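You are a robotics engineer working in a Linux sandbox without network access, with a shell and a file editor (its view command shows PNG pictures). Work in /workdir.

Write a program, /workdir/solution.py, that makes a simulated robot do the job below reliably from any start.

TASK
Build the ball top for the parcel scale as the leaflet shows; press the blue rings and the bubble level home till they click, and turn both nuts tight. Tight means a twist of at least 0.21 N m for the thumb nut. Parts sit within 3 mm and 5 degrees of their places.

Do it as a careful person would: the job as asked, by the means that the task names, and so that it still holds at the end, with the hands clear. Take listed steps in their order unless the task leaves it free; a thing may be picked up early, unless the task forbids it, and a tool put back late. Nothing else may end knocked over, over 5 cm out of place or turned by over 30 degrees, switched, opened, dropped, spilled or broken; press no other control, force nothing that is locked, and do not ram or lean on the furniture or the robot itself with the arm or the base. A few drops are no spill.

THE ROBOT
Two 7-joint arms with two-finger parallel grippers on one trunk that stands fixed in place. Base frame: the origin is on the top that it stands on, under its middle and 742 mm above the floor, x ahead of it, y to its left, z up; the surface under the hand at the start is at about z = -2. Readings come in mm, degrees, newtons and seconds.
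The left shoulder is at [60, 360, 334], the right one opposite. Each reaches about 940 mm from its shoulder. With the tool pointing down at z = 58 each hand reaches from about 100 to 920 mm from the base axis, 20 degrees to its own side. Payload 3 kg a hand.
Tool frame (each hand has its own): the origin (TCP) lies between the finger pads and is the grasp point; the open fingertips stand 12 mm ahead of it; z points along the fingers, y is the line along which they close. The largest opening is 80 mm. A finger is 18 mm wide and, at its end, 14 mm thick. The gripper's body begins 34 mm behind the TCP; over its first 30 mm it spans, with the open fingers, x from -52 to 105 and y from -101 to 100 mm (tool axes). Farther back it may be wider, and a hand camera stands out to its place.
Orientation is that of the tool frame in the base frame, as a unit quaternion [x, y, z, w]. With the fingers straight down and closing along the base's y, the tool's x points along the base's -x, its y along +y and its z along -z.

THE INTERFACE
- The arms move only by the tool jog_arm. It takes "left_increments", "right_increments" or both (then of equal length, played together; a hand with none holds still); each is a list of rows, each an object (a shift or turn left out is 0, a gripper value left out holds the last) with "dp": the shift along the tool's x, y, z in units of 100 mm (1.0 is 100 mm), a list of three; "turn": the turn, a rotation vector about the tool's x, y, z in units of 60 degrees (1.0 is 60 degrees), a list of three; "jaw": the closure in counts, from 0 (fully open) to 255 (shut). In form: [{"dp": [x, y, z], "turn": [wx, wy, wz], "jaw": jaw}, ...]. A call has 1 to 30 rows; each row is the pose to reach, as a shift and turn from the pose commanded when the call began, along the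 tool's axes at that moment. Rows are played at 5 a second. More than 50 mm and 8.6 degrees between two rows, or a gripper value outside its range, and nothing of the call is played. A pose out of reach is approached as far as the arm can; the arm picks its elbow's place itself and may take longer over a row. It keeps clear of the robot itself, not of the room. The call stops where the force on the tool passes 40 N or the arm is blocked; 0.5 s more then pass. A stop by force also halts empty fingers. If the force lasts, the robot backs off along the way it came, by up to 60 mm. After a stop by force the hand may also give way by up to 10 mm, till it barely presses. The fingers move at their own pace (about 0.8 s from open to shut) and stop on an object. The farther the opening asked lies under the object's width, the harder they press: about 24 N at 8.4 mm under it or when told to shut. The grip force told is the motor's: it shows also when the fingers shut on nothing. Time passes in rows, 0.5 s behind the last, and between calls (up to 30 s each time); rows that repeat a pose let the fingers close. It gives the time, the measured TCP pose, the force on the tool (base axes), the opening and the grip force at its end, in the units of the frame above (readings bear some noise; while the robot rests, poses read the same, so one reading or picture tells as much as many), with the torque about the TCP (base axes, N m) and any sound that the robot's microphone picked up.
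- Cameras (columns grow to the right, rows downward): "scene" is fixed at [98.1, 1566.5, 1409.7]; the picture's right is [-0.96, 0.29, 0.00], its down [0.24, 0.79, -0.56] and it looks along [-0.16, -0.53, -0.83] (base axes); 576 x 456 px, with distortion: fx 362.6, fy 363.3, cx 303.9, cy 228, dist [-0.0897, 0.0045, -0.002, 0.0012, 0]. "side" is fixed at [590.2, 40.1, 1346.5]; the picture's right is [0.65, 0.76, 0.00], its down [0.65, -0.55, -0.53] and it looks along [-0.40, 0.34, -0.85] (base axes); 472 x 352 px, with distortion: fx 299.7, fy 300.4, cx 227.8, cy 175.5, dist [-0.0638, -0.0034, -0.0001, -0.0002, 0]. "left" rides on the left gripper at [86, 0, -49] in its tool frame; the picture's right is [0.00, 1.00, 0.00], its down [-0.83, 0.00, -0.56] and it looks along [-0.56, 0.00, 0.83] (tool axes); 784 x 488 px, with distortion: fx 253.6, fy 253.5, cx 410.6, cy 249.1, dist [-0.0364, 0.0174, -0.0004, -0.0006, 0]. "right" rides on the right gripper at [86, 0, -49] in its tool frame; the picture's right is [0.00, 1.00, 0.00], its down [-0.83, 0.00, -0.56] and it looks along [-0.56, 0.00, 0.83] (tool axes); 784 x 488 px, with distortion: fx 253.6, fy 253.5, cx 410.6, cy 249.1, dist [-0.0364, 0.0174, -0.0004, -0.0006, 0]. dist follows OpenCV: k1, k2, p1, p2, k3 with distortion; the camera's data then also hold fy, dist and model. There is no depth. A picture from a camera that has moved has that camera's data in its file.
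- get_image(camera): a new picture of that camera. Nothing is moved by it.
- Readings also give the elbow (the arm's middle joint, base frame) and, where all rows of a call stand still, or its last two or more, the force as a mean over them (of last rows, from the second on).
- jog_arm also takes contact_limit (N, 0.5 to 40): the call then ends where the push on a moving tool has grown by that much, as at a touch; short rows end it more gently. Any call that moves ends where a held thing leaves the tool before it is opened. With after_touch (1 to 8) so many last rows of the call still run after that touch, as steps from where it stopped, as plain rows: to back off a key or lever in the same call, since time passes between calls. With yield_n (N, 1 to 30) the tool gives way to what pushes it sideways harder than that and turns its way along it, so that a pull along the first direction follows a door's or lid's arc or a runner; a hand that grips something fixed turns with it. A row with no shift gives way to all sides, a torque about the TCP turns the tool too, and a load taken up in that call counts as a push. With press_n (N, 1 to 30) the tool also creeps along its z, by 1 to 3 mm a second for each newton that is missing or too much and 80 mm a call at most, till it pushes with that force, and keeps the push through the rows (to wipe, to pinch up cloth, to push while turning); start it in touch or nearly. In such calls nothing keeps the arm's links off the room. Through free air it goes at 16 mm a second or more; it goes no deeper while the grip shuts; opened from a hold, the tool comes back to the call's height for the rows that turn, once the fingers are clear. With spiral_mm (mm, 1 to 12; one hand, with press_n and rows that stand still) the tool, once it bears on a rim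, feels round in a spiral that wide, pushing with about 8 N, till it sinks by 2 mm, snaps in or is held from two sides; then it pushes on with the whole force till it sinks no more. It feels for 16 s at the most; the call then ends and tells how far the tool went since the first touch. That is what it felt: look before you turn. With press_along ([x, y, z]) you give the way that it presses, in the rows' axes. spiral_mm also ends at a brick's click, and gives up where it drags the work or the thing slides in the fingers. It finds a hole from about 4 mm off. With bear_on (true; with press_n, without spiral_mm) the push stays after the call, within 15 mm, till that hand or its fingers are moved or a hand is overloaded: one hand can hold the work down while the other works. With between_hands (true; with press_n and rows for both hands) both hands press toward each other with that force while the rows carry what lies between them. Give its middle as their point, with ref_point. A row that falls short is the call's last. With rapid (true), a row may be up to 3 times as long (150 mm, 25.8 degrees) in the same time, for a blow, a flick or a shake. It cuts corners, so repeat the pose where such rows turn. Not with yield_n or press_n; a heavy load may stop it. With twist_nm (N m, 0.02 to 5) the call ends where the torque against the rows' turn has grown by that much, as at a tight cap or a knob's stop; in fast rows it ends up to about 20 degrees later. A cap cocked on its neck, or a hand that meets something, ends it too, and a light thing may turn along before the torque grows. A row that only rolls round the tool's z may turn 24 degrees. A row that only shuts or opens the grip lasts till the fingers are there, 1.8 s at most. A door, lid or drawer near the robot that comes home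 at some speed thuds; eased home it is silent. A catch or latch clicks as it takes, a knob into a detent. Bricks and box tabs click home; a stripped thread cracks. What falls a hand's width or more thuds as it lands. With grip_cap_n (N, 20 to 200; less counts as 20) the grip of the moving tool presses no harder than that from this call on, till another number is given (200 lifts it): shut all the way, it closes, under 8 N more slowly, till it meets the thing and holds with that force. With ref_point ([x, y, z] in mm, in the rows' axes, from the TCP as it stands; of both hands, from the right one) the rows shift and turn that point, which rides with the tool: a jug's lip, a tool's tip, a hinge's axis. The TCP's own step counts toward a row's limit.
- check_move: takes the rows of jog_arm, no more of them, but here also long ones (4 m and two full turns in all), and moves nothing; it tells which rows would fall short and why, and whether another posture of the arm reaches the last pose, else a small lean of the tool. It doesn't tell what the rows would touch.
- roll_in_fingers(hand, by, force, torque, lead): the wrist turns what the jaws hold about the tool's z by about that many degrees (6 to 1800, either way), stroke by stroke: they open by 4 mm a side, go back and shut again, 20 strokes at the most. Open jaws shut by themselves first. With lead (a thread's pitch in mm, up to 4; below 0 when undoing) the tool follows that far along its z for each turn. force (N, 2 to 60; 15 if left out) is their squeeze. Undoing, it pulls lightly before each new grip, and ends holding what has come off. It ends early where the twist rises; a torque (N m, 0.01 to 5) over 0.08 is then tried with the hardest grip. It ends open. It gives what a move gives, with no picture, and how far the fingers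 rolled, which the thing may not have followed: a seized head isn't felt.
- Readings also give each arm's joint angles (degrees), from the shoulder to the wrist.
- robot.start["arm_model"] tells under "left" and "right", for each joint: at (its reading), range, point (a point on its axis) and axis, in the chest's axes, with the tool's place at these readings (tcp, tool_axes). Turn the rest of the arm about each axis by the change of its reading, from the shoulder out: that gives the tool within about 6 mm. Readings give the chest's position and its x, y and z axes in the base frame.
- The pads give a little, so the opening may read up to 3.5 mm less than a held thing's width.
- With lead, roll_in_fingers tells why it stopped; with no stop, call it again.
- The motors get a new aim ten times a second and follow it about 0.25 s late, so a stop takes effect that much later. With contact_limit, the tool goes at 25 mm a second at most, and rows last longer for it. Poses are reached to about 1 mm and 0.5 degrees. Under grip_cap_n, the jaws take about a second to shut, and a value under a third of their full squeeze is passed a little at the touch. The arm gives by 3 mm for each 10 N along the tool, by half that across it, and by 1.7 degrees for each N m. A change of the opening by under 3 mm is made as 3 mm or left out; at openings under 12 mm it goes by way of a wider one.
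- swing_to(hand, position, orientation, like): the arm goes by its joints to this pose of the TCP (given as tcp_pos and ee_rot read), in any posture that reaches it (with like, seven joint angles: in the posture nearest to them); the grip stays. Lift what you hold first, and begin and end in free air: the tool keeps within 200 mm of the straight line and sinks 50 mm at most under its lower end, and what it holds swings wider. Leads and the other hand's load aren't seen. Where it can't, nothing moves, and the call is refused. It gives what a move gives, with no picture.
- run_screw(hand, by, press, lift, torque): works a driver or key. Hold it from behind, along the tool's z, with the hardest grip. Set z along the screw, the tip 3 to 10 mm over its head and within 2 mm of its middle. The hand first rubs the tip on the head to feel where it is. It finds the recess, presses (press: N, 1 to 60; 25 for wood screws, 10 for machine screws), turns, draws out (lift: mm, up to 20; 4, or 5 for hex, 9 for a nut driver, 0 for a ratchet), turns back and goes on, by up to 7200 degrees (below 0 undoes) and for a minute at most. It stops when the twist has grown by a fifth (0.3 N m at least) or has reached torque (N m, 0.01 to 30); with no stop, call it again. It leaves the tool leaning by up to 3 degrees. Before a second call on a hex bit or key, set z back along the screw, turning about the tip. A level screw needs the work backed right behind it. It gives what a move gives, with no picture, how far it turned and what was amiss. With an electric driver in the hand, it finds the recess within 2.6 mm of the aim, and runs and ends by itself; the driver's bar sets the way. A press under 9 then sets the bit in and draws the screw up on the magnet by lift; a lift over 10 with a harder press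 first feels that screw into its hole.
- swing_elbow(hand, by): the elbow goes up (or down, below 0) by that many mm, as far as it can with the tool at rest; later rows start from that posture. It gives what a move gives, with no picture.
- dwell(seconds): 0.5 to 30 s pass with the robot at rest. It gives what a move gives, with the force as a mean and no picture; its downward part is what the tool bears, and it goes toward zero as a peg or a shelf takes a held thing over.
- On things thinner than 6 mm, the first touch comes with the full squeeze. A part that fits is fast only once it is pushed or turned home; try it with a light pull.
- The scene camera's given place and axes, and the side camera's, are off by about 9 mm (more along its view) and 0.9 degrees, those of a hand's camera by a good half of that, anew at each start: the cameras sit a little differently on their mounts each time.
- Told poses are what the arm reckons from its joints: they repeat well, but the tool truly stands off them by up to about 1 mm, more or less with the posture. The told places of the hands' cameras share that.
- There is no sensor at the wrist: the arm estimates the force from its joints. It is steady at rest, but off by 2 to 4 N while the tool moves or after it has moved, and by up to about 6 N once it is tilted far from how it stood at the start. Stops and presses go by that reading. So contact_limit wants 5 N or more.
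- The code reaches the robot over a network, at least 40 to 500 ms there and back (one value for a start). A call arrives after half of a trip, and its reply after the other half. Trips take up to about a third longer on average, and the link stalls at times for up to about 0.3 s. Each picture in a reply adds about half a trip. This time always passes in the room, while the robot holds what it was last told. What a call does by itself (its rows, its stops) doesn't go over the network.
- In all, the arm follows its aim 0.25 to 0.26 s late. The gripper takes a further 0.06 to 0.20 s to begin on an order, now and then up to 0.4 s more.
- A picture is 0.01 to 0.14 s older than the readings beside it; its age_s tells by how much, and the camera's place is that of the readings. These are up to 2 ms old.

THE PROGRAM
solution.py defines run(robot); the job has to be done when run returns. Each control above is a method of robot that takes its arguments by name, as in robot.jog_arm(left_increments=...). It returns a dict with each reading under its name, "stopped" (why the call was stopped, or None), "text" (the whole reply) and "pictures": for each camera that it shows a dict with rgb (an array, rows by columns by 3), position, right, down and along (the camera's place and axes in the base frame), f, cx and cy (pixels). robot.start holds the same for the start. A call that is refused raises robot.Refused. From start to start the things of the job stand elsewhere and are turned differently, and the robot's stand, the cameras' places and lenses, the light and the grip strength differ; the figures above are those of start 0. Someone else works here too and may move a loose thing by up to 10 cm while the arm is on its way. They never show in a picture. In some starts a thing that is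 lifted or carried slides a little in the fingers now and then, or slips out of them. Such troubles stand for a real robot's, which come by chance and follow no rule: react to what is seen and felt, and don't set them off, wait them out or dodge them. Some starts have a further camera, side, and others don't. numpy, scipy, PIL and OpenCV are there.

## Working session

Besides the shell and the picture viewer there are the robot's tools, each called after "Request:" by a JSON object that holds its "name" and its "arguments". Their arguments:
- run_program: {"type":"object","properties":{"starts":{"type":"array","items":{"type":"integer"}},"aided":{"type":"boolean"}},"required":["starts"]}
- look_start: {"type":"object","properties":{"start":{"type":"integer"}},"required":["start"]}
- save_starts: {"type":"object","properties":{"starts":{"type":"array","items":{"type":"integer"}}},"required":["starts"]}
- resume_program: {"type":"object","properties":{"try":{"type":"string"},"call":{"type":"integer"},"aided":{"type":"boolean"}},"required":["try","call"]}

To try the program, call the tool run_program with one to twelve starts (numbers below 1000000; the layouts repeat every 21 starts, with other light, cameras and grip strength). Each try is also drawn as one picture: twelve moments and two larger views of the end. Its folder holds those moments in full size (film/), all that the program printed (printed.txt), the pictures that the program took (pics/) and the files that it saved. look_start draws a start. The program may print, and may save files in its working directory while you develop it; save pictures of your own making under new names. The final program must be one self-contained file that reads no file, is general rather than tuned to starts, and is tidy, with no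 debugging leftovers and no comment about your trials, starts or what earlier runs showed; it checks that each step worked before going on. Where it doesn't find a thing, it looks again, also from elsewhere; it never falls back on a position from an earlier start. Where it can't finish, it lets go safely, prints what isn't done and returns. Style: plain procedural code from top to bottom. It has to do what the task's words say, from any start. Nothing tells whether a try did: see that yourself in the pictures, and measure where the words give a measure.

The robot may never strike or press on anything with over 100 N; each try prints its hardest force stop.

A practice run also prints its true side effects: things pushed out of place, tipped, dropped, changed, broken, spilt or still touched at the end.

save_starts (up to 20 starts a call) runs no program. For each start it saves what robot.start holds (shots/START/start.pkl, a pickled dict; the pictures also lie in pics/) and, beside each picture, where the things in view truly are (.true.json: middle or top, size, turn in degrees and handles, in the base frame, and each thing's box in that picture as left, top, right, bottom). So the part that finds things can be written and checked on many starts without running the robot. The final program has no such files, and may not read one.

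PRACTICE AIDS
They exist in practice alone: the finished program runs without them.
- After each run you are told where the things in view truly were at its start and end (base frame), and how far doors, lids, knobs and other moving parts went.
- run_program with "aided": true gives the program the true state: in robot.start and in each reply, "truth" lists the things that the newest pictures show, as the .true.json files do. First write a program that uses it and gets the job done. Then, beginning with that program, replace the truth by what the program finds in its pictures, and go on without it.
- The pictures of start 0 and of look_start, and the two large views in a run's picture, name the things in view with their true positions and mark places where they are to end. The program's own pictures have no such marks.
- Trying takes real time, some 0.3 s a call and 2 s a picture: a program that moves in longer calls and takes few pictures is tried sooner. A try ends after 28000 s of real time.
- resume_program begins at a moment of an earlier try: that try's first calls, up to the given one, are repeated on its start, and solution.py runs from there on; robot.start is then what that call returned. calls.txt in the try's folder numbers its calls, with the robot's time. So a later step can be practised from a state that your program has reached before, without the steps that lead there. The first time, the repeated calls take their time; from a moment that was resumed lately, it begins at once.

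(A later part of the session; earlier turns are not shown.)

```bash
cd /workdir && sed -n 95,200p runs/048_start22/log.txt | cut -c1-260
```

```text
289 pic 20 left
290 479s/116 swing l [210.5 123.2 202.1] F [-1 -4  0] Mz -0.18 op 80.1 q [ 48 -25  -2 164  22  61  35] dq 1
291 pic 21 left
   platter 0.96 [ 0.7  0.9  0.  -0.1]
   spotted bar -6 [(156.0, 122.0, 1.0)] [('fallen bar', [155.0, 122.0, -7.0, 120.0, -0.0], 0.93)]
   looked about 5 [] [('cup', 208.0, 681.0, -7.0, 0.69)]
STEP Fbar (0, 70) [155.5 121.5  -6.7] left 16.9 False 38.0 pitch 0 [-24   0  17   0   0] 0 [np.int64(4), np.int64(4)] [ 0.  0. 80.]
292 488s/128 jog_a l [210.4 123.  202.1] F [-1 -4  0] Mz -0.18 op 38.1 q [ 48 -25  -2 164  22  61  34] 
293 491s/130 swing l [167.2 100.5  90.6] F [1 0 2] Mz 0.03 op 38.1 q [ 11  25  68 152 128 -29  66] dq 1
294 pic 22 left
   seen again fallen bar 1.0 0.93 [-0.1  0.3 -0.3  0.   0. ]
295 492s/131 jog_a l [167.5 101.   45.7] F [-1  1  2] Mz 0.08 op 38.1 q [ 28  26  52 154 115 -22  81] 
296 494s/132 jog_a l [167.5 100.1  37.8] F [0 1 0] Mz 0.01 op 38.1 q [ 33  26  48 154 111 -21  85] 
297 496s/133 jog_a l conta=6 [167.1 100.6  11.1] F [ 0 -1  3] Mz 0.05 op 38.1 q [ 57  24  26 156 102 -11  98] 
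298 498s/134 jog_a l [167.2 100.4  10. ] F [-1  0  2] Mz 0.06 op 0.0 q [ 58  24  25 156 102 -11  99] 
299 499s/135 jog_a l [167.2 100.4  10. ] F [-1  0  2] Mz 0.05 op 38.1 q [ 58  24  25 156 102 -11  99] 
300 501s/136 jog_a l [167.  100.6  90.4] F [-1 -1 -2] Mz -0.07 op 38.1 q [ 14  23  66 151 130 -28  64] 
FAILED
301 502s/136 jog_a l [166.9 100.6  90.1] F [-1 -1 -2] Mz -0.06 op 79.6 q [ 14  23  66 151 130 -28  63] 
302 506s/138 swing l [171.   83.7 206. ] F [-1 -1 -2] Mz -0.02 op 79.6 q [ 66 -19   2 157   1  64   0] dq 2
303 pic 23 left
304 510s/141 swing l [264.3 165.3 250.3] F [ 0 -1 -1] Mz -0.04 op 79.6 q [  42  -41   -3  168    8   58 -124] dq 1
305 pic 24 left
306 514s/143 swing l [153.2  66.2 201.9] F [ 1 -1 -1] Mz 0.34 op 79.6 q [ 73 -14   3 153  -7  66 -13] dq 2
307 pic 25 left
308 515s/145 swing l [196.2  83.3 202.2] F [-2 -1  0] Mz 0.0 op 79.6 q [ 63 -14  -3 153   7  66  13] dq 2
309 pic 26 left
310 517s/146 swing l [211.8 123.6 202.2] F [ 0 -1  0] Mz -0.18 op 79.6 q [ 46 -25   0 164  23  61  34] dq 1
311 pic 27 left
   platter 0.95 [ 0.5 -0.4  0.1 -0. ]
   spotted bar -6 [(88.0, 113.0, 1.0)] [('fallen bar', [86.0, 112.0, -7.0, 121.0, -0.0], 0.91)]
   looked about 5 [] [('cup', 208.0, 681.0, -7.0, 0.69)]
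EXP namespace(kind='ring', pose=array([279.9, 362.6,  -5.9,  -0. ,   0. ]), score=np.float64(1.0100111700594425))
312 523s/155 jog_a l [211.7 123.5 202.2] F [ 0 -1  0] Mz -0.19 op 79.6 q [ 46 -25   0 164  22  61  34] 
313 525s/156 swing l [321.4 362.9 206.2] F [-1 -1  0] Mz 0.05 op 79.6 q [  0 -26   0 163   0  65   0] dq 0
314 pic 28 left
315 527s/158 swing l [299.6 309.9 202. ] F [ 0  0 -1] Mz 0.1 op 79.6 q [ 21 -33   3 170 -19  63 -34] dq 1
316 pic 29 left
317 529s/160 swing l [330.7 339.3 202.1] F [-2  0  1] Mz 0.0 op 79.6 q [  8 -21   0 160  -7  67 -11] dq 0
318 pic 30 left
319 530s/162 swing l [330.4 386.6 201.9] F [ 1 -2  1] Mz -0.12 op 79.6 q [ -8 -21  -1 160   7  67  12] dq 0
320 pic 31 left
321 532s/163 swing l [298.9 415.2 202.5] F [ 0 -1 -1] Mz -0.29 op 79.6 q [-23 -32  -2 170  19  63  34] dq 0
322 pic 32 left
   platter 0.87 [-0.9 -0.3 -0.1 -0.2]
   looked about 5 [] [('cup', 208.0, 681.0, -7.0, 0.69)]
EXP [namespace(kind='fallen bar', pose=array([ 86.4, 112.1,  -6.9, 121.1,  -0.3]), score=np.float64(0.91316357254982))]
STEP Fbar (0, 70) [ 86.4 112.1  -6.9] left 20.7 False 38.0 pitch 0 [-24   0  17   0 180] 0 [np.int64(5), np.int64(3)] [ 0.  0. 80.]
323 542s/176 jog_a l [299.  415.2 202.6] F [ 0  0 -1] Mz -0.2 op 38.1 q [-23 -33  -2 170  19  63  34] 
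324 550s/182 swing l [167.7 127.5  61.8] F [ 2  0 -2] Mz -0.11 op 38.1 q [  90   10  -37  160 -134   -6 -148] dq 2
325 551s/183 swing l [107.  142.8  73. ] F [-1 -2  0] Mz -0.06 op 38.1 q [ 117   12  -48  158 -150  -15 -168] dq 5
326 552s/184 swing l [ 74.1 132.1  90.3] F [-1  0  0] Mz -0.09 op 38.1 q [ 121    9  -41  156 -162  -19 -176] dq 5
327 pic 33 left
   seen again fallen bar 0.98 0.91 [0.4 0.  0.5 0.1 0. ]
328 553s/185 jog_a l [ 74.7 132.6  46.1] F [-1 -2  1] Mz 0.1 op 38.1 q [  98   16  -23  157 -146  -11 -196] 
329 554s/186 jog_a l [ 74.4 132.6  38. ] F [ 0 -2  2] Mz 0.14 op 38.1 q [  93   17  -18  157 -145   -9 -198] 
330 557s/187 jog_a l conta=6 [ 74.1 132.1  10.5] F [-1  0  0] Mz 0.08 op 38.1 q [  80   22   -6  155 -145   -4 -199] 
331 558s/188 jog_a l [ 74.  132.2  10.3] F [-2  1  2] Mz 0.1 op 25.5 q [  80   22   -6  155 -145   -4 -199] 
332 560s/190 jog_a l [ 74.  132.4  90.7] F [-1  1 -2] Mz 0.0 op 25.5 q [ 122    9  -42  156 -161  -19 -176] 
333 566s/199 swing l [155.7 102.4 118.4] F [-3  1 -1] Mz -0.17 op 25.5 q [ 109   -3  -53  159 -154  -11 -177] dq 5
333 swing_to left REFUSED it found no way there; nothing moved [233.7 -67.9 238.8] [ 127.6  -24.1  -66.5  150.     1.    29.7 -116.3]
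333 swing_to left REFUSED it found no way there; nothing moved [221.2 -65.2 214.3] [ 118.3  -13.5  -59.6  154.4  -76.8    9.2 -146.6]
334 568s/201 swing l [171.5 -10.  167.4] F [-2  1 -1] Mz 0.06 op 25.5 q [ 109   -7  -50  155 -121   -2 -155] dq 7
335 570s/203 swing l [221.7 -65.4 214.6] F [-2  1  0] Mz -0.06 op 25.5 q [ 113  -12  -55  155  -75    8 -148] dq 5
336 573s/206 swing l [233.7 -67.8 239.4] F [1 0 0] Mz -0.22 op 25.5 q [ 128  -25  -68  150   -1   30 -115] dq 2
337 577s/210 swing l [320.6  -0.4 210. ] F [-2  0  0] Mz -0.17 op 25.5 q [125 -48 -98 157 108  41 -94] dq 2
338 578s/210 jog_a r [ 274.4 -360.2  672.5] F [ 0 -1  1] Mz 0.15 op 59.8 q [  0 -45   0 105   0 120   0] 
339 582s/213 swing r [436.3  -7.2 318.6] F [1 0 0] Mz 0.11 op 59.8 q [  38   -4    5  126    1   59 -137] dq 5
340 588s/217 jog_a r conta=10 [435.1  -7.2 217.9] F [1 0 1] Mz 0.17 op 59.8 q [  38    4    5  132    0   44 -137] 
341 589s/219 jog_a r [435.1  -7.1 218. ] F [1 0 2] Mz 0.3 op 19.8 q [  38    4    5  132    0   44 -137] 
342 591s/222 jog_a l [320.5  -0.5 210. ] F [0 1 0] Mz -0.27 op 59.6 q [125 -48 -98 157 108  41 -94] 
343 593s/224 jog_a l [320.2  99.8 210.2] F [-1  2  1] Mz -0.19 op 59.6 q [ 98 -44 -93 167  85  46 -80] 
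344 598s/233 swing l [414.8 462.5 168.7] F [-1  0  1] Mz -0.07 op 59.6 q [ 14   8 -25 135  -9  75 -46] dq 2
345 600s/236 swing l [274.  359.9 672.3] F [-1  0  0] Mz -0.26 op 59.6 q [  0 -45   0 105   0 120   0] dq 0
346 604s/242 swing r [200.1  42.1  96.7] F [ 0 -1  0] Mz -0.08 op 19.8 q [ 71   8   0 151   0  21 -49] dq 0
347 605s/244 jog_a r [200.9  42.4  31.4] F [2 0 1] Mz 0.03 op 19.8 q [ 70  20   0 149  -1  11 -48] 
348 608s/248 jog_a r conta=6 [201.5  42.9  15.1] F [2 0 0] Mz -0.05 op 19.8 q [ 70  24   0 148  -1   8 -49]  stopped in row 9 (right hand): F changed by as much as was asked; cp now lies on the row's line, as far along 
349 610s/249 jog_a r [200.8  42.   15.2] F [ 1  0 -1] Mz -0.07 op 28.8 q [ 70  24   0 148  -1   8 -48] 
350 611s/250 jog_a r [200.1  41.9  96.9] F [1 0 0] Mz -0.05 op 28.8 q [ 69   8   2 151  -1  20 -49] 
EXP namespace(kind='bar', pose=array([155.9, 121.8,  -6.2, 120. ,   0. ]), score=2)
351 614s/251 swing r [432.8 -98.7 436. ] F [1 0 0] Mz 0.03 op 28.8 q [ 34 -19   1 124   0  75 -24] dq 0
352 616s/252 swing r [ 273.9 -360.3  672. ] F [ 2 -1  0] Mz -0.05 op 28.8 q [  0 -45   0 105   0 120   0] dq 0
353 617s/253 jog_a l [274.1 359.8 672.3] F [-1  0  0] Mz -0.21 op 79.6 q [  0 -45   0 105   0 120   0] 
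354 620s/254 swing l [171.4  83.5 206.2] F [1 1 0] Mz 0.18 op 79.6 q [ 66 -19   2 157   1  64  -1] dq 2
355 pic 34 left
356 623s/257 swing l [265.  165.8 250.8] F [-3 -1  0] Mz -0.11 op 79.6 q [  41  -41   -2  168    8   58 -124] dq 1
357 pic 35 left
358 627s/260 swing l [153.4  65.8 201.9] F [ 2 -1  0] Mz 0.25 op 79.6 q [ 73 -15   4 154  -7  66 -13] dq 2
359 pic 36 left
360 628s/261 swing l [197.   83.7 202.4] F [-2 -2  0] Mz -0.05 op 79.6 q [ 62 -15  -2 154   7  66  13] dq 1
361 pic 37 left
362 630s/263 swing l [211.6 123.3 202.8] F [-2 -2  2] Mz -0.15 op 79.6 q [ 46 -25   1 164  23  61  34] dq 0
363 pic 38 left
   platter 0.98 [0.6 0.3 0.2 0.1]
   spotted bar -6 [(155.0, 121.0, 1.0)] [('bar', [155.0, 121.0, -7.0, 120.0, 0.0], 0.93)]
   looked about 5 [] [('cup', 208.0, 681.0, -7.0, 0.69)]
EXP [namespace(kind='bar', pose=array([154.8, 121. ,  -6.7, 120.1,   0. ]), score=np.float64(0.9329202473163605))]
364 639s/274 jog_a l [211.6 123.2 202.5] F [-2 -2  1] Mz -0.07 op 32.1 q [ 46 -25   1 164  23  61  34] 
365 641s/275 swing l [475.5 404.  204.7] F [ 0 -2  0] Mz -0.14 op 32.1 q [ -7  -6  -2 144  10  51  26] dq 2
366 644s/276 swing l [302.9 850.3  98.4] F [-1  0 -1] Mz -0.14 op 32.1 q [-64  22   0 128   0  30  16] dq 0
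367 pic 39 left
   seen again level 1.0 0.84 [-0.4  0.1  0. ]
368 645s/278 jog_a l [303.1 850.7  46.4] F [1 0 2] Mz -0.06 op 32.1 q [-63  29   0 126   1  24  16] 
369 646s/279 jog_a l [303.1 850.7  37.4] F [-2  0  0] Mz -0.16 op 32.1 q [-63  30   0 126   1  23  16] 
370 648s/279 jog_a l conta=6 [303.2 850.6  19.2] F [-2 -1  1] Mz -0.06 op 32.1 q [-63  33   0 125   1  21  16] 
371 649s/280 jog_a l [303.2 850.6  19.2] F [-2 -1  1] Mz -0.06 op 18.3 q [-63  33   0 125   1  21  16] 
```

```bash
cd /workdir && cat src/00_head.py src/10_geometry.py src/30_motion.py
```

```text
"""Builds the ball top: cups, balls, rings, bubble level, stop bar and thumb nuts, in the leaflet's order.

Lengths are in mm, angles in degrees, places in the base frame unless a name says otherwise.
"""
from collections import namedtuple
from itertools import product
from types import SimpleNamespace

import cv2
import numpy as np
from scipy.optimize import least_squares
from scipy.spatial.transform import Rotation

UP = np.array([0.0, 0.0, 1.0])
TOOL_DOWN = np.diag([-1.0, 1.0, -1.0])

# The right arm as (link offset, joint offset, twist) per joint; the left arm is its mirror image.
LINKS = [(0, 334, 0), (0, 0, -90), (0, 316, 90), (82.5, 0, 90), (-82.5, 384, -90), (0, 0, 90), (88, 207, 90)]
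JOINT_SIGN = np.array([1, 1, 1, -1, 1, -1, 1])
JOINT_ZERO = np.array([0, 0, 0, 0, 0, 180, 180])
JOINT_RANGE = np.array([[-164, -99, -164, 6, -164, -33, -209], [164, 99, 164, 174, 164, 179, 119]], float)
EASY_POSTURE = np.array([0, -10, 0, 130, 0, 50, -20], float)
BASE = np.array([60.0, 360.0, 0.0])
SIDE = {"left": 1, "right": -1}
OTHER = {"left": "right", "right": "left"}
# Spheres that wrap an arm: (link, x, y, z in that link's frame, radius). Link 6 is the tool frame.
SPHERES = np.array([
    (0, 0, -75, 0, 62), (0, 0, -30, -20, 62), (0, 0, -35, -70, 60), (0, 0, -5, -120, 60), (0, 0, 0, -170, 60),
    (1, 0, 0, 75, 62), (1, 0, -20, 30, 62), (1, 0, -70, 35, 60), (1, 0, -120, 5, 60), (1, 0, -170, 0, 60),
    (2, 0, 0, -100, 60), (2, 30, 25, -50, 58), (2, 82, 60, 0, 57),
    (3, 0, 0, 0, 57), (3, 0, 0, 60, 57), (3, -50, 45, 25, 58), (3, -82, 95, 0, 60),
    (4, 0, 0, -220, 60), (4, 0, 50, -175, 50), (4, 0, 80, -125, 36), (4, 0, 90, -70, 38), (4, 0, 70, 0, 60),
    (5, 0, 0, 0, 54), (5, 85, -10, 0, 52), (5, 85, 35, 0, 54),
    (6, 0, 0, -135, 52), (6, 0, 55, -125, 36), (6, 0, -55, -125, 36), (6, 0, 72, -66, 40), (6, 0, -72, -66, 40),
    (6, 0, 25, -66, 42), (6, 0, -25, -66, 42), (6, 50, 0, -85, 28), (6, 90, 0, -62, 34), (6, -40, 0, -42, 28),
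    (6, 0, 0, -15, 32)], float)
FIRST_WRIST_SPHERE, FIRST_HAND_SPHERE = 20, 25
# Spheres for the arms' bases and for the mast between them; the mast's are slimmer by the margin that it doesn't need.
FIXED_SPHERES = np.array(
    [(x, y, z, r) for y in (360, -360) for x, z, r in ((60, 35, 74), (60, 95, 68), (-20, 40, 85))]
    + [(0, 0, 10, 40), (-130, 0, 890, 90)]
    + [(-15 - 0.24 * rise, 0, 100 + rise, 20) for rise in range(0, 800, 40)], float)
# The bases and the mast's foot in the height map: (x, y, half length, half width, rounding, top).
BODY_BLOCKS = [(60, 360, 0, 0, 82, 140), (60, -360, 0, 0, 82, 140), (0, 0, 0, 0, 64, 50), (0, 0, 0, 0, 50, 90),
               (-30, 0, 98, 20, 6, 105)]
# The robot takes no part of a hand into a cylinder of this size round each base.
GUARD_RADIUS, GUARD_TOP = 101.5, 170.0
SWING_MARGIN, JOG_MARGIN = 38.0, 16.0
CAMERA_IN_TOOL, CAMERA_SLANT = np.array([86.0, 0.0, -49.0]), 34.0
MOUNT_TURN = 0.5
# The edges of a wide open finger's dark block that the hand's camera sees, in the tool frame.
BLOCK_EDGES = [((6.9, 43, 11), (6.9, 49.5, 11)), ((-6.9, 42, -6.5), (-6.9, 47, -6.5)),
               ((6.9, 50.55, 10), (6.9, 50.55, -4.5))]
FINGERTIP, FINGER_POINTS = 12.0, 42
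LIFT, HOVER = 80.0, 50.0

# Height maps of the bench.
CELL, MAP_CORNER, MAP_SHAPE = 3.0, np.array([-450.0, -900.0]), (600, 780)
MARGINS = (0, 3, 7, 14, 28)
# What each of the margins costs a plan when the fingers or the palm don't keep it.
COLLISION = 100.0
FINGER_CRAMP, PALM_CRAMP = [COLLISION, 2.8, 0.8, 0.3, 0.1], [COLLISION, 7, 3, 1.1, 0.4]
TALLEST_THING, WALL_HEIGHT = 360.0, 3000.0
# Where the survey looks, as seen from the platter: ahead, to the left, and the camera's yaw and slant.
HIGH_SPOTS = [(240 + 45 * (-1) ** k, 480 - 120 * k, 8 * k - 32, 26) for k in range(9)]
LOW_SPOTS = ([(-130 - 45 * (-1) ** k, 105 * k - 315, 36 - 12 * k, 4) for k in range(7)] + [(-40, 370, -20, 12)]
             + [(120 - 45 * (-1) ** k, 360 - 103 * k, 0, 16) for k in range(8)])
GAP_SPOTS = [(190, 330, -50, 12), (270, 270, -75, 12)]
HIGH_SURVEY, LOW_SURVEY = 560.0, 330.0

# The platter, in its own frame; heights count from the bench.
PLATTER_HALF, PLATTER_TOP, STUD_TOP = np.array([120.0, 85.0]), 30.0, 67.0
CUP_HOLES = [(-80, 20), (80, 20), (0, -8), (-80, -52), (80, -52)]
LEVEL_HOLE, BAR_SPOT = (0, -63), (0, 70)
STUDS = [(-90, 70), (90, 70)]
HANDLES, WEB_OPENING = [((0, -8), (-80, -52)), ((0, -8), (80, -52))], 77.0
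CUP_HOLE_RADIUS, LEVEL_HOLE_RADIUS = 15.35, 10.5

# The parts. One with a length can only be gripped across it. A part is gripped at the height grip over its base, and
# then the opening reads width. Its base first meets the platter or what is on it at the height entry, and ends at the
# height seat; it can be set in with the hand pitched up to lean. Rims are circles (radius, height, half), of which the
# near half shows (1), the far half (-1) or all (0).
Kind = namedtuple("Kind", "length radius height width grip spots entry seat lean rims pitches",
                  defaults=([], 0, 0, -1, [], (0, 12, -12, 24, -24, -33, 36, -36, 46, 53, 60)))
KINDS = {
    "cup": Kind(length=0, radius=19.0, height=32.0, width=31.0, grip=37.5, spots=CUP_HOLES, entry=30.0, seat=10.0,
                lean=24, rims=[(12.75, 31.4, 0), (15.7, 31.9, -1), (14.75, 2.2, 1)]),
    "ball": Kind(length=0, radius=12.5, height=25.0, width=23.5, grip=17.5, spots=CUP_HOLES, entry=42.0, seat=25.5,
                 lean=24),
    "ring": Kind(length=0, radius=20.0, height=11.5, width=38.6, grip=15.5, spots=CUP_HOLES, entry=44.0, seat=33.0,
                 lean=12, rims=[(11.3, 11.5, 0), (18.7, 11.3, -1), (19.9, 0.1, 1)]),
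    "level": Kind(length=0, radius=10.0, height=20.0, width=18.8, grip=25.0, spots=[LEVEL_HOLE], entry=30.0, seat=20.0,
                  lean=12, rims=[(7.6, 19.8, 0), (9.6, 19.7, -1), (9.7, 0.8, 1)]),
    "bar": Kind(length=220.0, radius=10.0, height=26.0, width=19.6, grip=22.0, spots=[BAR_SPOT], entry=67.0, seat=30.0,
                lean=24),
    "nut": Kind(length=0, radius=14.5, height=16.0, width=28.0, grip=18.0, spots=STUDS, entry=67.0, seat=56.0,
                lean=0, rims=[(3.1, 16, 0), (13.9, 15.3, -1), (14.05, 5.7, 1)]),
    "upturned cup": Kind(length=0, radius=19.0, height=32.0, width=28.2, grip=37.5,
                         rims=[(13, 32, 0), (19, 12, 1), (19, 9, 1), (15, 12, 1)]),
    "upturned ring": Kind(length=0, radius=20.0, height=11.5, width=38.6, grip=15.5,
                          rims=[(19.9, 11.5, -1), (19.3, 1, 1), (11.3, 1, 0)]),
    "upturned nut": Kind(length=0, radius=14.5, height=16.0, width=28.0, grip=15.5,
                         rims=[(3.75, 16, 0), (8.5, 16, 0), (14, 0.5, 1)]),
    "upturned level": Kind(length=0, radius=10.0, height=20.0, width=18.8, grip=22.0,
                           rims=[(9.7, 20, -1), (9.7, 0.3, 1)]),
    "fallen cup": Kind(length=48.0, radius=19.0, height=38.0, width=37.0, grip=17.0, pitches=(-24, -33, 36, 46, 0)),
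    "fallen nut": Kind(length=32.0, radius=14.5, height=27.0, width=28.0, grip=16.0, pitches=(-12, -24, 24, 36, 46, 0)),
    "fallen level": Kind(length=30.0, radius=10.0, height=20.0, width=18.8, grip=16.0, pitches=(-33, 46, 0)),
    "fallen bar": Kind(length=220.0, radius=13.0, height=20.0, width=25.6, grip=17.0, pitches=(0, -12, -24, -33))}
# Round parts that can lie on their side: their pose then, with the top toward x, and their cylinders (radius, from, to).
LYING = {"fallen cup": (np.array([-23.4, 0, 14, 0, 77]), [(15, 0, 20), (19, 20, 23), (16, 23, 32), (12.75, 32, 32)]),
         "fallen nut": (np.array([-11.5, 0, 6.1, 0, 46]), [(8.5, 0, 5.7), (14.05, 5.7, 15.5), (3.1, 16, 16)]),
         "fallen level": (np.array([-15, 0, 9.7, 0, 90]), [(9.7, 0, 20), (7.6, 20, 20)])}
# The shapes that are looked for, in this order, each with the others that may be mistaken for it.
LOOKALIKES = {"bar": [], "ring": ["upturned ring"], "level": [], "nut": ["fallen nut"], "cup": ["upturned cup"],
              "ball": [], "fallen cup": [], "upturned nut": ["fallen nut"], "fallen nut": ["nut"],
              "fallen level": ["upturned level"]}
BAR_HALF, BAR_HOLE = 110.0, 90.0
CLICKING, STANDING_CUPS = ("ring", "level"), ("cup", "upturned cup")
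GLINT_HEIGHT, LEAST_SCORE, LEAST_FALLEN_SCORE = 18.7, 0.5, 0.8
NUT_OPENING, TIGHT = 38.0, 0.21


class Unfinished(Exception):
    """A step can't be done; the text says which."""


# ---------------------------------------------------------------- geometry and kinematics

def unit(v):
    v = np.asarray(v, float)
    return v / (np.linalg.norm(v, axis=-1, keepdims=True) + 1e-12)


def turn(vector):
    """The rotation matrix of a rotation vector."""
    return Rotation.from_rotvec(vector, degrees=True).as_matrix()


def turn_vector(matrix):
    return Rotation.from_matrix(matrix).as_rotvec(degrees=True)


def tool_axes(yaw, pitch=0.0):
    """Fingers down, the camera facing along yaw; a positive pitch makes the camera look more steeply."""
    return turn([0, 0, yaw]) @ turn([0, pitch, 0]) @ TOOL_DOWN


def heading(v):
    return np.degrees(np.arctan2(v[1], v[0]))


def shoulder(hand):
    return BASE * [1, SIDE[hand], 1]


def link_frames(hand, joints):
    """Origins (n, 7, 3) and axes (n, 7, 3, 3) of the links; the last link is the tool."""
    angles = np.radians(np.atleast_2d(joints) * JOINT_SIGN + JOINT_ZERO) * -SIDE[hand]
    cos, sin = np.cos(angles)[..., None], np.sin(angles)[..., None]
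    x, y, z = np.eye(3)[:, None] * np.ones((len(angles), 1))
    origin, origins, axes = shoulder(hand), [], []
    for i, (offset, length, twist) in enumerate(LINKS):
        if twist:
            way = np.sign(twist) * -SIDE[hand]
            y, z = way * z, -way * y
        origin = origin + offset * x + length * z
        x, y = cos[:, i] * x + sin[:, i] * y, cos[:, i] * y - sin[:, i] * x
        origins.append(origin)
        axes.append(np.stack([x, y, z], -1))
    return np.stack(origins, 1), np.stack(axes, 1)


def solve_joints(hand, joints, places, axes, steps, ease=0.0):
    """Damped inverse kinematics for many poses at once; ease draws the joints away from their ends."""
    joints = np.array(np.atleast_2d(joints), float)
    low, high = JOINT_RANGE[0] + 1.5, JOINT_RANGE[1] - 1.5
    for step in range(steps + 1):
        origins, frames = link_frames(hand, joints)
        twist = np.radians(turn_vector(axes @ frames[:, 6].transpose(0, 2, 1)))
        error = np.hstack([(places - origins[:, 6]) / 300, twist])
        if step == steps:
            break
        spin = frames[..., 2] * (JOINT_SIGN * -SIDE[hand])[:, None]
        effect = np.concatenate([np.cross(spin, origins[:, 6:] - origins) / 300, spin], 2)
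        drift = np.zeros_like(joints)
        if step < steps - 6:
            push = np.clip(low + 20 - joints, 0, None) - np.clip(joints - high + 20, 0, None)
            drift = ease * np.radians(push + (EASY_POSTURE - joints) * [0, 0.1, 0.3, 0, 0.1, 0, 0])
        wanted = error - np.einsum("njk,nj->nk", effect, drift)
        normal = effect.transpose(0, 2, 1) @ effect + 3e-4 * np.eye(6)
        change = np.degrees(drift + (effect @ np.linalg.solve(normal, wanted[..., None]))[..., 0])
        change /= np.maximum(np.abs(change).max(1, keepdims=True) / 20, 1)
        joints = np.clip(joints + change, low, high)
    return joints, np.linalg.norm(error, axis=1) < 0.001


def arm_spheres(hand, origins, frames):
    link, local = SPHERES[:, 0].astype(int), SPHERES[:, 1:4] * [1, -SIDE[hand], 1]
    return origins[:, link] + (frames[:, link] @ local[..., None])[..., 0]


# ---------------------------------------------------------------- motion

def jaw_counts(opening):
    return int(np.clip(round(255 * (1 - opening / 80)), 0, 255))


def play(w, hand, rows, **options):
    """Plays rows, keeps track of the commanded pose and tells whether they all ran."""
    place, axes = w.aim[hand]
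    w.reading = w.robot.jog_arm(**{hand + "_increments": rows}, **options)
    w.clicked |= any(sound in str(w.reading.get("heard")) for sound in ("snap", "click"))
    whole = not w.reading["stopped"] and "out of reach" not in w.reading["text"]
    shift = axes @ np.array(rows[-1].get("dp", (0, 0, 0))) * 100
    if whole and "press_n" not in options:
        w.aim[hand] = place + shift, axes @ turn(np.array(rows[-1].get("turn", (0, 0, 0))) * 60)
    elif "on the row's line" in w.reading["text"] and "twist_nm" not in options:
        w.aim[hand] = place + unit(shift) * (unit(shift) @ (pose_of(w, hand)[0] - place)), axes
    else:
        w.aim[hand] = pose_of(w, hand)
    return whole


def move(w, hand, place, axes=None, speed=150.0, opening=None, **options):
    """Goes straight to a pose, at a speed in mm a second."""
    while True:
        start, start_axes = w.aim[hand]
        shift = start_axes.T @ (place - start)
        twist = np.zeros(3) if axes is None else turn_vector(start_axes.T @ axes)
        count = int(max(np.linalg.norm(shift) * 5 / speed, np.linalg.norm(twist) / 8)) + 1
        rows = [{"dp": (shift * k / count / 100).tolist(), "turn": (twist * k / count / 60).tolist()}
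                for k in range(1, min(count, 30) + 1)]
        if opening is not None:
            rows[0]["jaw"] = jaw_counts(opening)
        whole = play(w, hand, rows, **options)
        if count <= 30 or not whole:
            return whole


def shift_by(w, hand, shift, **options):
    return move(w, hand, w.aim[hand][0] + shift, **options)


def steer(w, hand, place, axes, **options):
    """Like move, but makes up for how far the tool now stands off its commanded pose."""
    (aimed, aimed_axes), (told, told_axes) = w.aim[hand], pose_of(w, hand)
    return move(w, hand, place + aimed - told, aimed_axes @ told_axes.T @ axes, **options)


def set_opening(w, hand, opening):
    play(w, hand, [{"jaw": jaw_counts(opening)}])
    return w.reading[hand + "_opening"]


def swing_leg(w, hand, joints, splits=3):
    """Swings straight to a posture, in shorter legs if the robot refuses; tells whether the tool got there."""
    origins, frames = link_frames(hand, joints)
    try:
        w.reading = w.robot.swing_to(hand=hand, position=origins[0, 6].tolist(), like=joints.tolist(),
                                     orientation=Rotation.from_matrix(frames[0, 6]).as_quat().tolist())
    except w.robot.Refused:
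        halves = (joints_of(w, hand) + joints) / 2, joints
        return splits > 0 and all(swing_leg(w, hand, stop, splits - 1) for stop in halves)
    w.aim[hand] = pose_of(w, hand) if w.reading["stopped"] else (origins[0, 6], frames[0, 6])
    return not w.reading["stopped"]


def short_legs(w, hand, way, outline):
    """Cuts the legs of a way that pass near tall things into short ones, from which the arm can't stray far."""
    stops = []
    for start, end in zip([joints_of(w, hand), *way], way):
        origins, frames = link_frames(hand, np.linspace(start, end, 20))
        points = origins[:, 6:] + outline @ frames[:, 6].transpose(0, 2, 1)
        near = (w.arm_map[1][cells(points)] > np.maximum(points[..., 2] - w.bench, 200)).any()
        stops.extend(np.linspace(start, end, 2 + near * int(np.abs(end - start).max() / 30))[1:])
    return stops


def swing(w, hand, goal):
    """Swings the arm, with whatever it holds, to a posture; tells whether it got there."""
    for attempt in range(4):
        outline = np.vstack([hand_outline(w.reading[hand + "_opening"]), w.load[hand]])
        way = find_way(w, hand, goal, outline, detour=attempt > 1)
        if way is None:
            break
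        way = short_legs(w, hand, way, outline)
        for stop, joints in enumerate(way, 1):
            if not swing_leg(w, hand, joints):
                break
            if stop == len(way):
                return True
            planned, taken = link_frames(hand, [joints, joints_of(w, hand)])[0]
            if np.abs(planned - taken).max() > 60:
                break
        if w.reading["stopped"]:
            break
    w.dead_ends[hand].append(goal)
    return False


def park(w, hand):
    posture = rest_posture(w, hand)
    return np.abs(joints_of(w, hand) - posture).max() < 15 or swing(w, hand, posture)


def look_at(w, hand, spot, height, yaw, slant=12.0):
    """Takes a picture of a spot on the bench from that height, facing about along yaw; None if out of reach."""
    options = [(yaw + a, s) for a in (0, 20, -20, 45, -45, 80, -80, 125, -125, 180) for s in (slant, 0, 22, 36)]
    axes = np.array([tool_axes(y, CAMERA_SLANT - 8 - s) for y, s in options])
    sight = np.array([turn([0, 0, y]) @ [np.tan(np.radians(s)), 0, -1] for y, s in options])
    places = np.array([spot[0], spot[1], w.bench]) - height * sight - axes @ CAMERA_IN_TOOL
    usable = np.flatnonzero(hand_room(w, places, axes, np.vstack([hand_outline(80), w.load[hand]])) >= 4)
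    if not len(usable):
        return None
    index, joints = find_postures(w, hand, places[usable], axes[usable], seeds=6)
    cost = rate_postures(w, hand, joints)[1]
    cost += (np.abs(np.array(options) - [yaw, slant]) @ [1 / 30, 1 / 12])[usable[index]]
    for k in np.argsort(cost)[:min(4, np.isfinite(cost).sum())]:
        if swing(w, hand, joints[k]):
            return take_picture(w, hand)
    return None
```

```bash
cd /workdir && cat src/70_pick.py
```

```text
# ---------------------------------------------------------------- picking up

def make_hold(kind, hand, pose, tool):
    """How a part at that pose lies in a hand at that pose."""
    place, axes = tool
    return SimpleNamespace(kind=kind, hand=hand, offset=(pose[:3] - place) @ axes, axes=axes.T @ pose_axes(pose),
                           width=KINDS[kind].width)


def held_pose(hold, tool):
    along = (tool[1] @ hold.axes)[:, 0]
    return np.array([*(tool[0] + tool[1] @ hold.offset), heading(along), -np.degrees(np.arcsin(along[2]))])


def tool_for(hold, base, yaw):
    """The tool's pose that has the held part upright with its base at that place."""
    axes = turn([0, 0, yaw]) @ hold.axes.T
    return base - axes @ hold.offset, axes


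def tip_depth(axes):
    """How far the fingers' lowest corner lies under the TCP."""
    return FINGERTIP * abs(axes[2, 2]) + 9 * abs(axes[2, 0])


def base_height(w, hold):
    return held_pose(hold, pose_of(w, hold.hand))[2] - w.bench


def part_outline(kind):
    """Points round a part, in its own frame."""
    middles, radius = np.arange(-100, 101, 10) if kind.endswith("bar") else [0], KINDS[kind].radius + 2
    return np.vstack([circle((x, 0, z), radius, 8)[:, 0] for x in middles for z in (0, KINDS[kind].height)])


def note_load(w, hold):
    w.load[hold.hand] = hold.offset + part_outline(hold.kind) @ hold.axes.T


def release_height(hold):
    """How low the part's base is taken: to its seat, but a ball only till the fingertips are near the cup's rim."""
    place, axes = tool_for(hold, np.zeros(3), 0)
    return KINDS["ball"].entry + 1.8 - place[2] + tip_depth(axes) if hold.kind == "ball" else KINDS[hold.kind].seat


def plan_setting(w, hold, spot):
    """From which side to bring a held part to its spot, or None."""
    yaws = np.arange(0, 360, 180 if hold.kind == "bar" else 10)
    base = on_platter(w, spot, release_height(hold))
    places, axes = map(np.array, zip(*(tool_for(hold, base, w.platter[3] + yaw) for yaw in yaws)))
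    off_middle = np.linalg.norm((places + axes @ CAMERA_IN_TOOL - w.platter[:3])[:, :2], axis=1)
    plan = best_pose(w, hold.hand, places, axes, (off_middle / 150) ** 2, KINDS[hold.kind].width + 9,
                     KINDS[hold.kind].entry + HOVER - release_height(hold), unwound=hold.kind == "nut")
    if plan:
        plan.yaw, plan.hold = yaws[plan.index], hold
    return plan


def plain_grasps(kind, pitch):
    """Grasps as rows of the TCP's x, y and z from the part's base, the hand's roll and its yaw.

    A lying part is taken with the wrist toward its top, and a fallen bar so that one end is free for the other hand.
    """
    yaws, slides = range(0, 360, 10), [0]
    if kind.endswith("bar"):
        yaws, slides = (0, 180), range(-96, 97 if kind == "bar" else -23, 24)
    if kind in LYING:
        yaws = [180 * (pitch < 0)]
    height = KINDS[kind].grip - FINGERTIP + tip_depth(tool_axes(0, pitch))
    return np.array([(slide, 0, height, 0, yaw) for slide in slides for yaw in yaws])


def roomiest_grasps(w, part, pitch, opening):
    """Varies each plain grasp bit by bit to gain room; gives the grasps, their tool poses and what the changes cost."""
    kind, plain = KINDS[part.kind], plain_grasps(part.kind, pitch)[:, None]
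    most = np.array((4, opening / 2 - kind.radius - 3) + ((6, 12, 0) if kind.length else (3, 5, 8)))
    limits = np.array([-most * [1, 1, 0, 1, 1], most])
    limits[int(pitch > 0), 0] += np.clip(pitch / 6, -5.5, 5.5)
    grasps, count = plain[:, 0], 500 // len(plain)
    for _ in range(10):
        changes = w.random.standard_cauchy((len(plain), count, 5)) / 3 * (w.random.random((len(plain), count, 5)) < 0.4)
        changes[:, 0] = 0
        changes = np.clip(grasps[:, None] - plain + changes * most, *limits)
        grasps = (plain + changes).reshape(-1, 5)
        costs = (np.abs(plain[..., 0]) / 12 + np.abs(changes) @ [1, 0.25, 0.5, 0.4, 0.01]).ravel()
        frames = pose_axes(part.pose) @ turn(np.outer(grasps[:, 4], UP))
        places = part.pose[:3] + (frames @ grasps[:, :3, None])[..., 0]
        axes = frames @ turn(np.outer(grasps[:, 3], [1, 0, 0])) @ tool_axes(0, pitch)
        best = (costs + cramp(w, places, axes, opening)).reshape(-1, count).argmin(1) + count * np.arange(len(plain))
        grasps = grasps[best]
    return grasps, places[best], axes[best], costs[best]


def plan_grasp(w, part, hand, pitch):
    """The best way for a hand to grasp a part with that pitch, or None; other openings may gain room."""
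    radius, best, lowest = KINDS[part.kind].radius, None, COLLISION
    for opening, extra in ((2 * radius + 12, 0), (2 * radius + 6, 1.5), (80, 2)):
        if best and best.cost < extra + 2.5 or np.linalg.norm(part.pose[:3] - shoulder(hand)) > 1000:
            break
        grasps, places, axes, costs = roomiest_grasps(w, part, pitch, opening)
        totals = costs + extra + cramp(w, places, axes, opening)
        costs, lowest = np.where(totals < lowest, costs + extra, np.inf), np.minimum(lowest, totals)
        plan = best_pose(w, hand, places, axes, costs, opening, LIFT, roundabout=True)
        if plan and (not best or plan.cost < best.cost):
            best, centred = plan, grasps[plan.index, :3] * [1, 0, 1]
            best.hold = make_hold(part.kind, hand, np.zeros(5), (centred, tool_axes(0, pitch)))
            best.dbg = grasps[plan.index].round().astype(int), 0, [hand_room(w, best.place[None], best.axes[None], o, b)[0] for o, b in zip(np.split(hand_outline(opening), [FINGER_POINTS]), (0, .3))], best.out.round()
    return best


def choose_grasp(w, part, spot):
    """The best grasp of either hand; it is direct if the part can go to its spot without being put down first."""
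    note_obstacles(w, but=part)
    best = None
    for hand in (w.main, OTHER[w.main]):
        for pitch in KINDS[part.kind].pitches:
            extra = abs(pitch) / 3 + 4 * (hand != w.main) + 26 * (part.kind in LYING and not pitch)
            plan = None if best and best.cost < extra + 0.5 else plan_grasp(w, part, hand, pitch)
            if plan:
                setting = spot and abs(pitch) <= KINDS[part.kind].lean and plan_setting(w, plan.hold, spot)
                plan.part, plan.direct = part, bool(setting)
                plan.cost += extra + (max(setting.cost - 3, 0) if plan.direct else 10)
                best = plan if not best or plan.cost < best.cost else best
    note_obstacles(w)
    return best


def use_hand(w, hand):
    """Gets the other arm out of the way, and measures this hand's camera mount on the platter if that's still due."""
    park(w, OTHER[hand])
    if not w.mount[hand][3:].any():
        set_opening(w, hand, 80)
        bearing = heading(w.platter[:3] - shoulder(hand))
        views = [look_at(w, hand, w.platter, height, bearing + yaw, 22)
                 for height, yaw in ((330, 0), (240, -30), (240, 30))]
        views = list(filter(None, views))
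        if views:
            measure_mount(views)
            fit_platter(w, views, w.platter, (0.5, 0.5, 0.5, 0.1, 0.001), calibrate=True)


def approach(w, plan):
    """Brings the open hand to the top of a plan's retreat; tells whether it got there."""
    use_hand(w, plan.hand)
    set_opening(w, plan.hand, plan.opening)
    return swing(w, plan.hand, plan.joints)


def spot_again(w, part, view):
    """The pose of a part in a close picture, or None if it isn't about where it was.

    A grazing view can't tell how far off the part is, so that is left as it was.
    """
    pose = part.pose
    if KINDS[part.kind].length:
        pose, fit = likeliest_shift(part.kind, [view], pose, shift_grid(5, 5, 0), 3)
        pose, share = fit_part(part.kind, [view], pose, (3, 3, 1, 2, 0.01), (5, 3, 2))
        w.robot.note("   seen again", part.kind, round(share, 2), round(fit, 2), pose - part.pose)
        return pose if (fit > 0.12 if part.kind in LYING else share > 0.6) else None
    score = part_score(part.kind, [view], make_chart(pose, 35, 1.25), pose[2])[22:35, 22:35].max()
    pose, fit = likeliest_shift(part.kind, [view], pose, shift_grid(7, 7, 0), 0.5 if part.kind == "ball" else 3)
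    if part.kind != "ball":
        pose = fit_part(part.kind, [view], pose, (2, 2, 0.5, 0.01, 0.01), (2, 2))[0]
    w.robot.note("   seen again", part.kind, round(score, 2), round(fit, 2), pose[:3] - part.pose[:3])
    sight = unit(pose[:3] - camera_pose(view)[0])
    grazing = sight[2] > -0.5
    if grazing:
        pose[:2] -= unit(sight[:2]) * (unit(sight[:2]) @ (pose - part.pose)[:2])
    return pose if fit + score / 2 > (0.42 if part.kind == "ball" or grazing else 0.7) else None


def feel_down(w, hand, depth, speed=12.0, force=6):
    """Lowers the hand slowly; tells whether it went all the way without meeting that force."""
    return shift_by(w, hand, -depth * UP, speed=speed, contact_limit=force)


def grip(w, hand):
    play(w, hand, [{"jaw": 255}] * 2)
    return w.reading[hand + "_opening"]


def holding(w, hold):
    excess = w.reading[hold.hand + "_opening"] - hold.width
    return -9 < excess < 4 and "left the tool" not in w.reading["text"]


def let_go(w, hand, opening):
    play(w, hand, [{"jaw": jaw_counts(opening)}] * 3)
    w.load[hand] = np.zeros((0, 3))


def withdraw(w, plan):
    """Takes the hand out along its planned retreat."""
    corner = np.append(w.aim[plan.hand][0][:2], max(plan.place[2] + plan.lift, w.aim[plan.hand][0][2]))
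    for place in (corner, plan.place + plan.out)[:1 + plan.out[:2].any()]:
        move(w, plan.hand, place, speed=80 if plan.lift <= LIFT else 40)
        if "left the tool" in w.reading["text"]:
            move(w, plan.hand, place, speed=40)


def reach_in(w, grasp, place, axes):
    """Lowers the open hand round a part, by feel where it is among things; tells whether it got there."""
    hand, outline = grasp.hand, place + hand_outline(grasp.opening) @ axes.T
    if grasp.lift < LIFT:
        free = grasp.lift - 8
        move(w, hand, place + grasp.lift * UP, axes, speed=25, contact_limit=10)
    else:
        free = (np.maximum(w.hand_maps[2][cells(outline)], 27) + w.bench - outline[:, 2]).max()
        free = min(free + 5, LIFT - 10)
        move(w, hand, place + (free + 8) * UP, axes, speed=80)
    if not w.reading["stopped"] and steer(w, hand, place + free * UP, axes, speed=30):
        feel_down(w, hand, pose_of(w, hand)[0][2] - place[2], speed=16)
    if pose_of(w, hand)[0][2] < place[2] - 0.7:
        shift_by(w, hand, 1.2 * UP)
    return np.linalg.norm(pose_of(w, hand)[0] - place) < 4.5


def enter_gap(w, grasp):
    """Takes the hand down between tall things by feel, clear of the wall if it touches that; tells whether it did."""
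    hand, top = grasp.hand, grasp.place + grasp.lift * UP
    if not steer(w, hand, top, grasp.axes, speed=8, contact_limit=10):
        shift_by(w, hand, np.append(-1.5 * w.wall[0], 0))
    return np.linalg.norm(pose_of(w, hand)[0] - top) < 7 and feel_down(w, hand, grasp.lift - LIFT, speed=16, force=12)


def pick_up(w, part, grasp):
    """Looks at the part from close above, grasps it and lifts it; gives how it is held, or None."""
    hand, hold, place = grasp.hand, grasp.hold, grasp.place
    near = grasp.lift <= LIFT or enter_gap(w, grasp)
    pose = spot_again(w, part, take_picture(w, hand)) if near else None
    if pose is not None:
        swivel = turn([0, 0, pose[3] - part.pose[3]])
        place, axes, part.pose = pose[:3] + swivel @ (place - part.pose[:3]), swivel @ grasp.axes, pose
        backward = np.linspace(place, grasp.place, 6)
        near = reach_in(w, grasp, backward[guard_depth(backward, axes, grasp.opening).clip(-1).argmin()], axes)
    if pose is None or not near:
        w.dead_ends[hand].append(grasp.joints)
        withdraw(w, grasp)
        return None
    width = grip(w, hand)
    if part.kind in STANDING_CUPS:
        if width > KINDS["cup"].width + 4:
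            let_go(w, hand, grasp.opening)
            shift_by(w, hand, 2.5 * UP)
            width = grip(w, hand)
        hold.kind = min(STANDING_CUPS, key=lambda kind: abs(KINDS[kind].width - width))
    hold.offset += (place - pose_of(w, hand)[0]) @ axes * [1, 0, 1]
    if holding(w, hold):
        w.parts = [other for other in w.parts if other is not part]
        note_load(w, hold)
        note_obstacles(w)
    else:
        let_go(w, hand, grasp.opening)
    withdraw(w, grasp)
    return hold if holding(w, hold) else None


def plain_hold(kind, hand, pitch=0, slide=0):
    return make_hold(kind, hand, np.zeros(5), (np.array([slide, 0, KINDS[kind].grip]), tool_axes(0, pitch)))


def plain_setting(w, kind, spot):
    """How either hand can best set a part of that kind on its spot, or None."""
    for pitch in (pitch for pitch in KINDS[kind].pitches if abs(pitch) <= KINDS[kind].lean):
        plans = list(filter(None, (plan_setting(w, plain_hold(kind, hand, pitch), spot) for hand in SIDE)))
        if plans:
            return min(plans, key=lambda plan: plan.cost + 3 * (plan.hand != w.main))
    return None


def put_down(w, hold, taker):
    """Sets a held part on a free patch of the bench within easy reach of the taker; tells whether it did."""
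    hand, spots = hold.hand, make_chart(w.platter, 400, 25).points.reshape(-1, 2)
    spots = spots[(spots @ w.wall[0] > w.front) & ~w.reserved[cells(spots)]]
    place, axes = tool_for(hold, np.zeros(3), 0)
    spots = np.c_[spots, np.full(len(spots), w.bench + max(1, 6 + tip_depth(axes) - place[2]))]
    tools = [tool_for(hold, spots, yaw) for yaw in range(0, 360, 30)]
    places, axes = np.vstack([tool[0] for tool in tools]), np.repeat([tool[1] for tool in tools], len(spots), 0)
    costs = 4.0 * (len(MARGINS) - hand_room(w, places + 2 * UP, axes, w.load[hand], below=0)) ** 2
    if hold.kind in LYING:
        costs += cramp(w, places, axes @ hold.axes @ tool_axes(0, 46), hold.width + 9).clip(max=12)
    costs += w.random.random(len(places)) + np.linalg.norm(places - w.aim[hand][0], axis=1) / 150
    costs += sum(((np.linalg.norm(places - shoulder(each), axis=1) - 540) / 130) ** 2 for each in (hand, taker))
    plan = best_pose(w, hand, places, axes, np.where(costs < 30, costs, np.inf), hold.width + 9, LIFT)
    if not plan or not swing(w, hand, plan.joints):
        return False
    move(w, hand, plan.place + 15 * UP, plan.axes, speed=80)
    feel_down(w, hand, 20)
    if not holding(w, hold):
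        return False
    x, y, _, yaw, _ = held_pose(hold, pose_of(w, hand))
    w.parts.append(SimpleNamespace(kind=hold.kind, pose=np.array([x, y, w.bench, yaw, 0]), score=2))
    let_go(w, hand, hold.width + 9)
    withdraw(w, plan)
    note_obstacles(w)
    return True


def reckon_upright(w, hold):
    """Reckons a part that lay on its side as upright in the hand, so that the hand pitches over to put it down."""
    pose, pitch = LYING[hold.kind][0], np.degrees(np.arcsin(hold.axes[0, 2]))
    axes = tool_axes(0, np.clip(pitch - np.sign(pitch) * pose[4], -30, 46)).T
    hold.offset = hold.offset + hold.axes @ (pose[:3] - pose[0] * pose_axes(pose)[:, 2]) + pose[0] * axes[:, 2]
    hold.kind, hold.axes = hold.kind.split()[-1], axes
    note_load(w, hold)


def hand_over(w, hold, kind):
    """Holds a fallen bar or an upturned part out sideways, and takes it by its top with the other hand."""
    giver, taker = hold.hand, OTHER[hold.hand]
    places = np.array(list(product((260, 320), (-100, 0, 100), (200, 290, 380))), float)
    sideways = np.repeat([turn([-90 * SIDE[giver], 0, 0]) @ TOOL_DOWN], len(places), 0)
    both_hands = np.vstack([w.load[giver], shift_grid(120, 80, 280, step=40)])
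    cramped = len(MARGINS) - hand_room(w, places, sideways, both_hands)
    offer = best_pose(w, giver, places, sideways, np.abs(places[:, 1:]).sum(1) / 100 + 5 * cramped, 80, 10)
    if not offer or not swing(w, giver, offer.joints):
        return hold
    place, axes = pose_of(w, giver)
    along, across, top = (axes @ hold.axes).T
    middle = place + axes @ hold.offset + KINDS[hold.kind].height / 2 * top
    taken = plain_hold(kind, taker, slide=(along @ (middle - place) - 115) * (kind == "bar"))
    ways = [(-along, np.sign(across[2]) * across)] if kind == "bar" else [(across, -top), (-across, -top)]
    axes = np.array([np.c_[x, np.cross(z, x), z] @ taken.axes.T for x, z in ways])
    grasps = middle - axes @ (taken.offset + KINDS[kind].height / 2 * taken.axes[:, 2])
    plan = best_pose(w, taker, grasps - 100 * axes[:, :, 2] - 10 * UP, axes, np.zeros(len(axes)), 60, 10)
    set_opening(w, taker, 60)
    if plan and swing(w, taker, plan.joints):
        move(w, taker, grasps[plan.index], speed=20, contact_limit=10)
        got = np.linalg.norm(pose_of(w, taker)[0] - grasps[plan.index]) < 3 and grip(w, taker) and holding(w, taken)
        hold = taken if got else hold
        note_load(w, hold)
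        let_go(w, OTHER[hold.hand], 60)
        shift_by(w, OTHER[hold.hand], -100 * w.aim[OTHER[hold.hand]][1][:, 2], speed=80)
    park(w, OTHER[hold.hand])
    return hold
```

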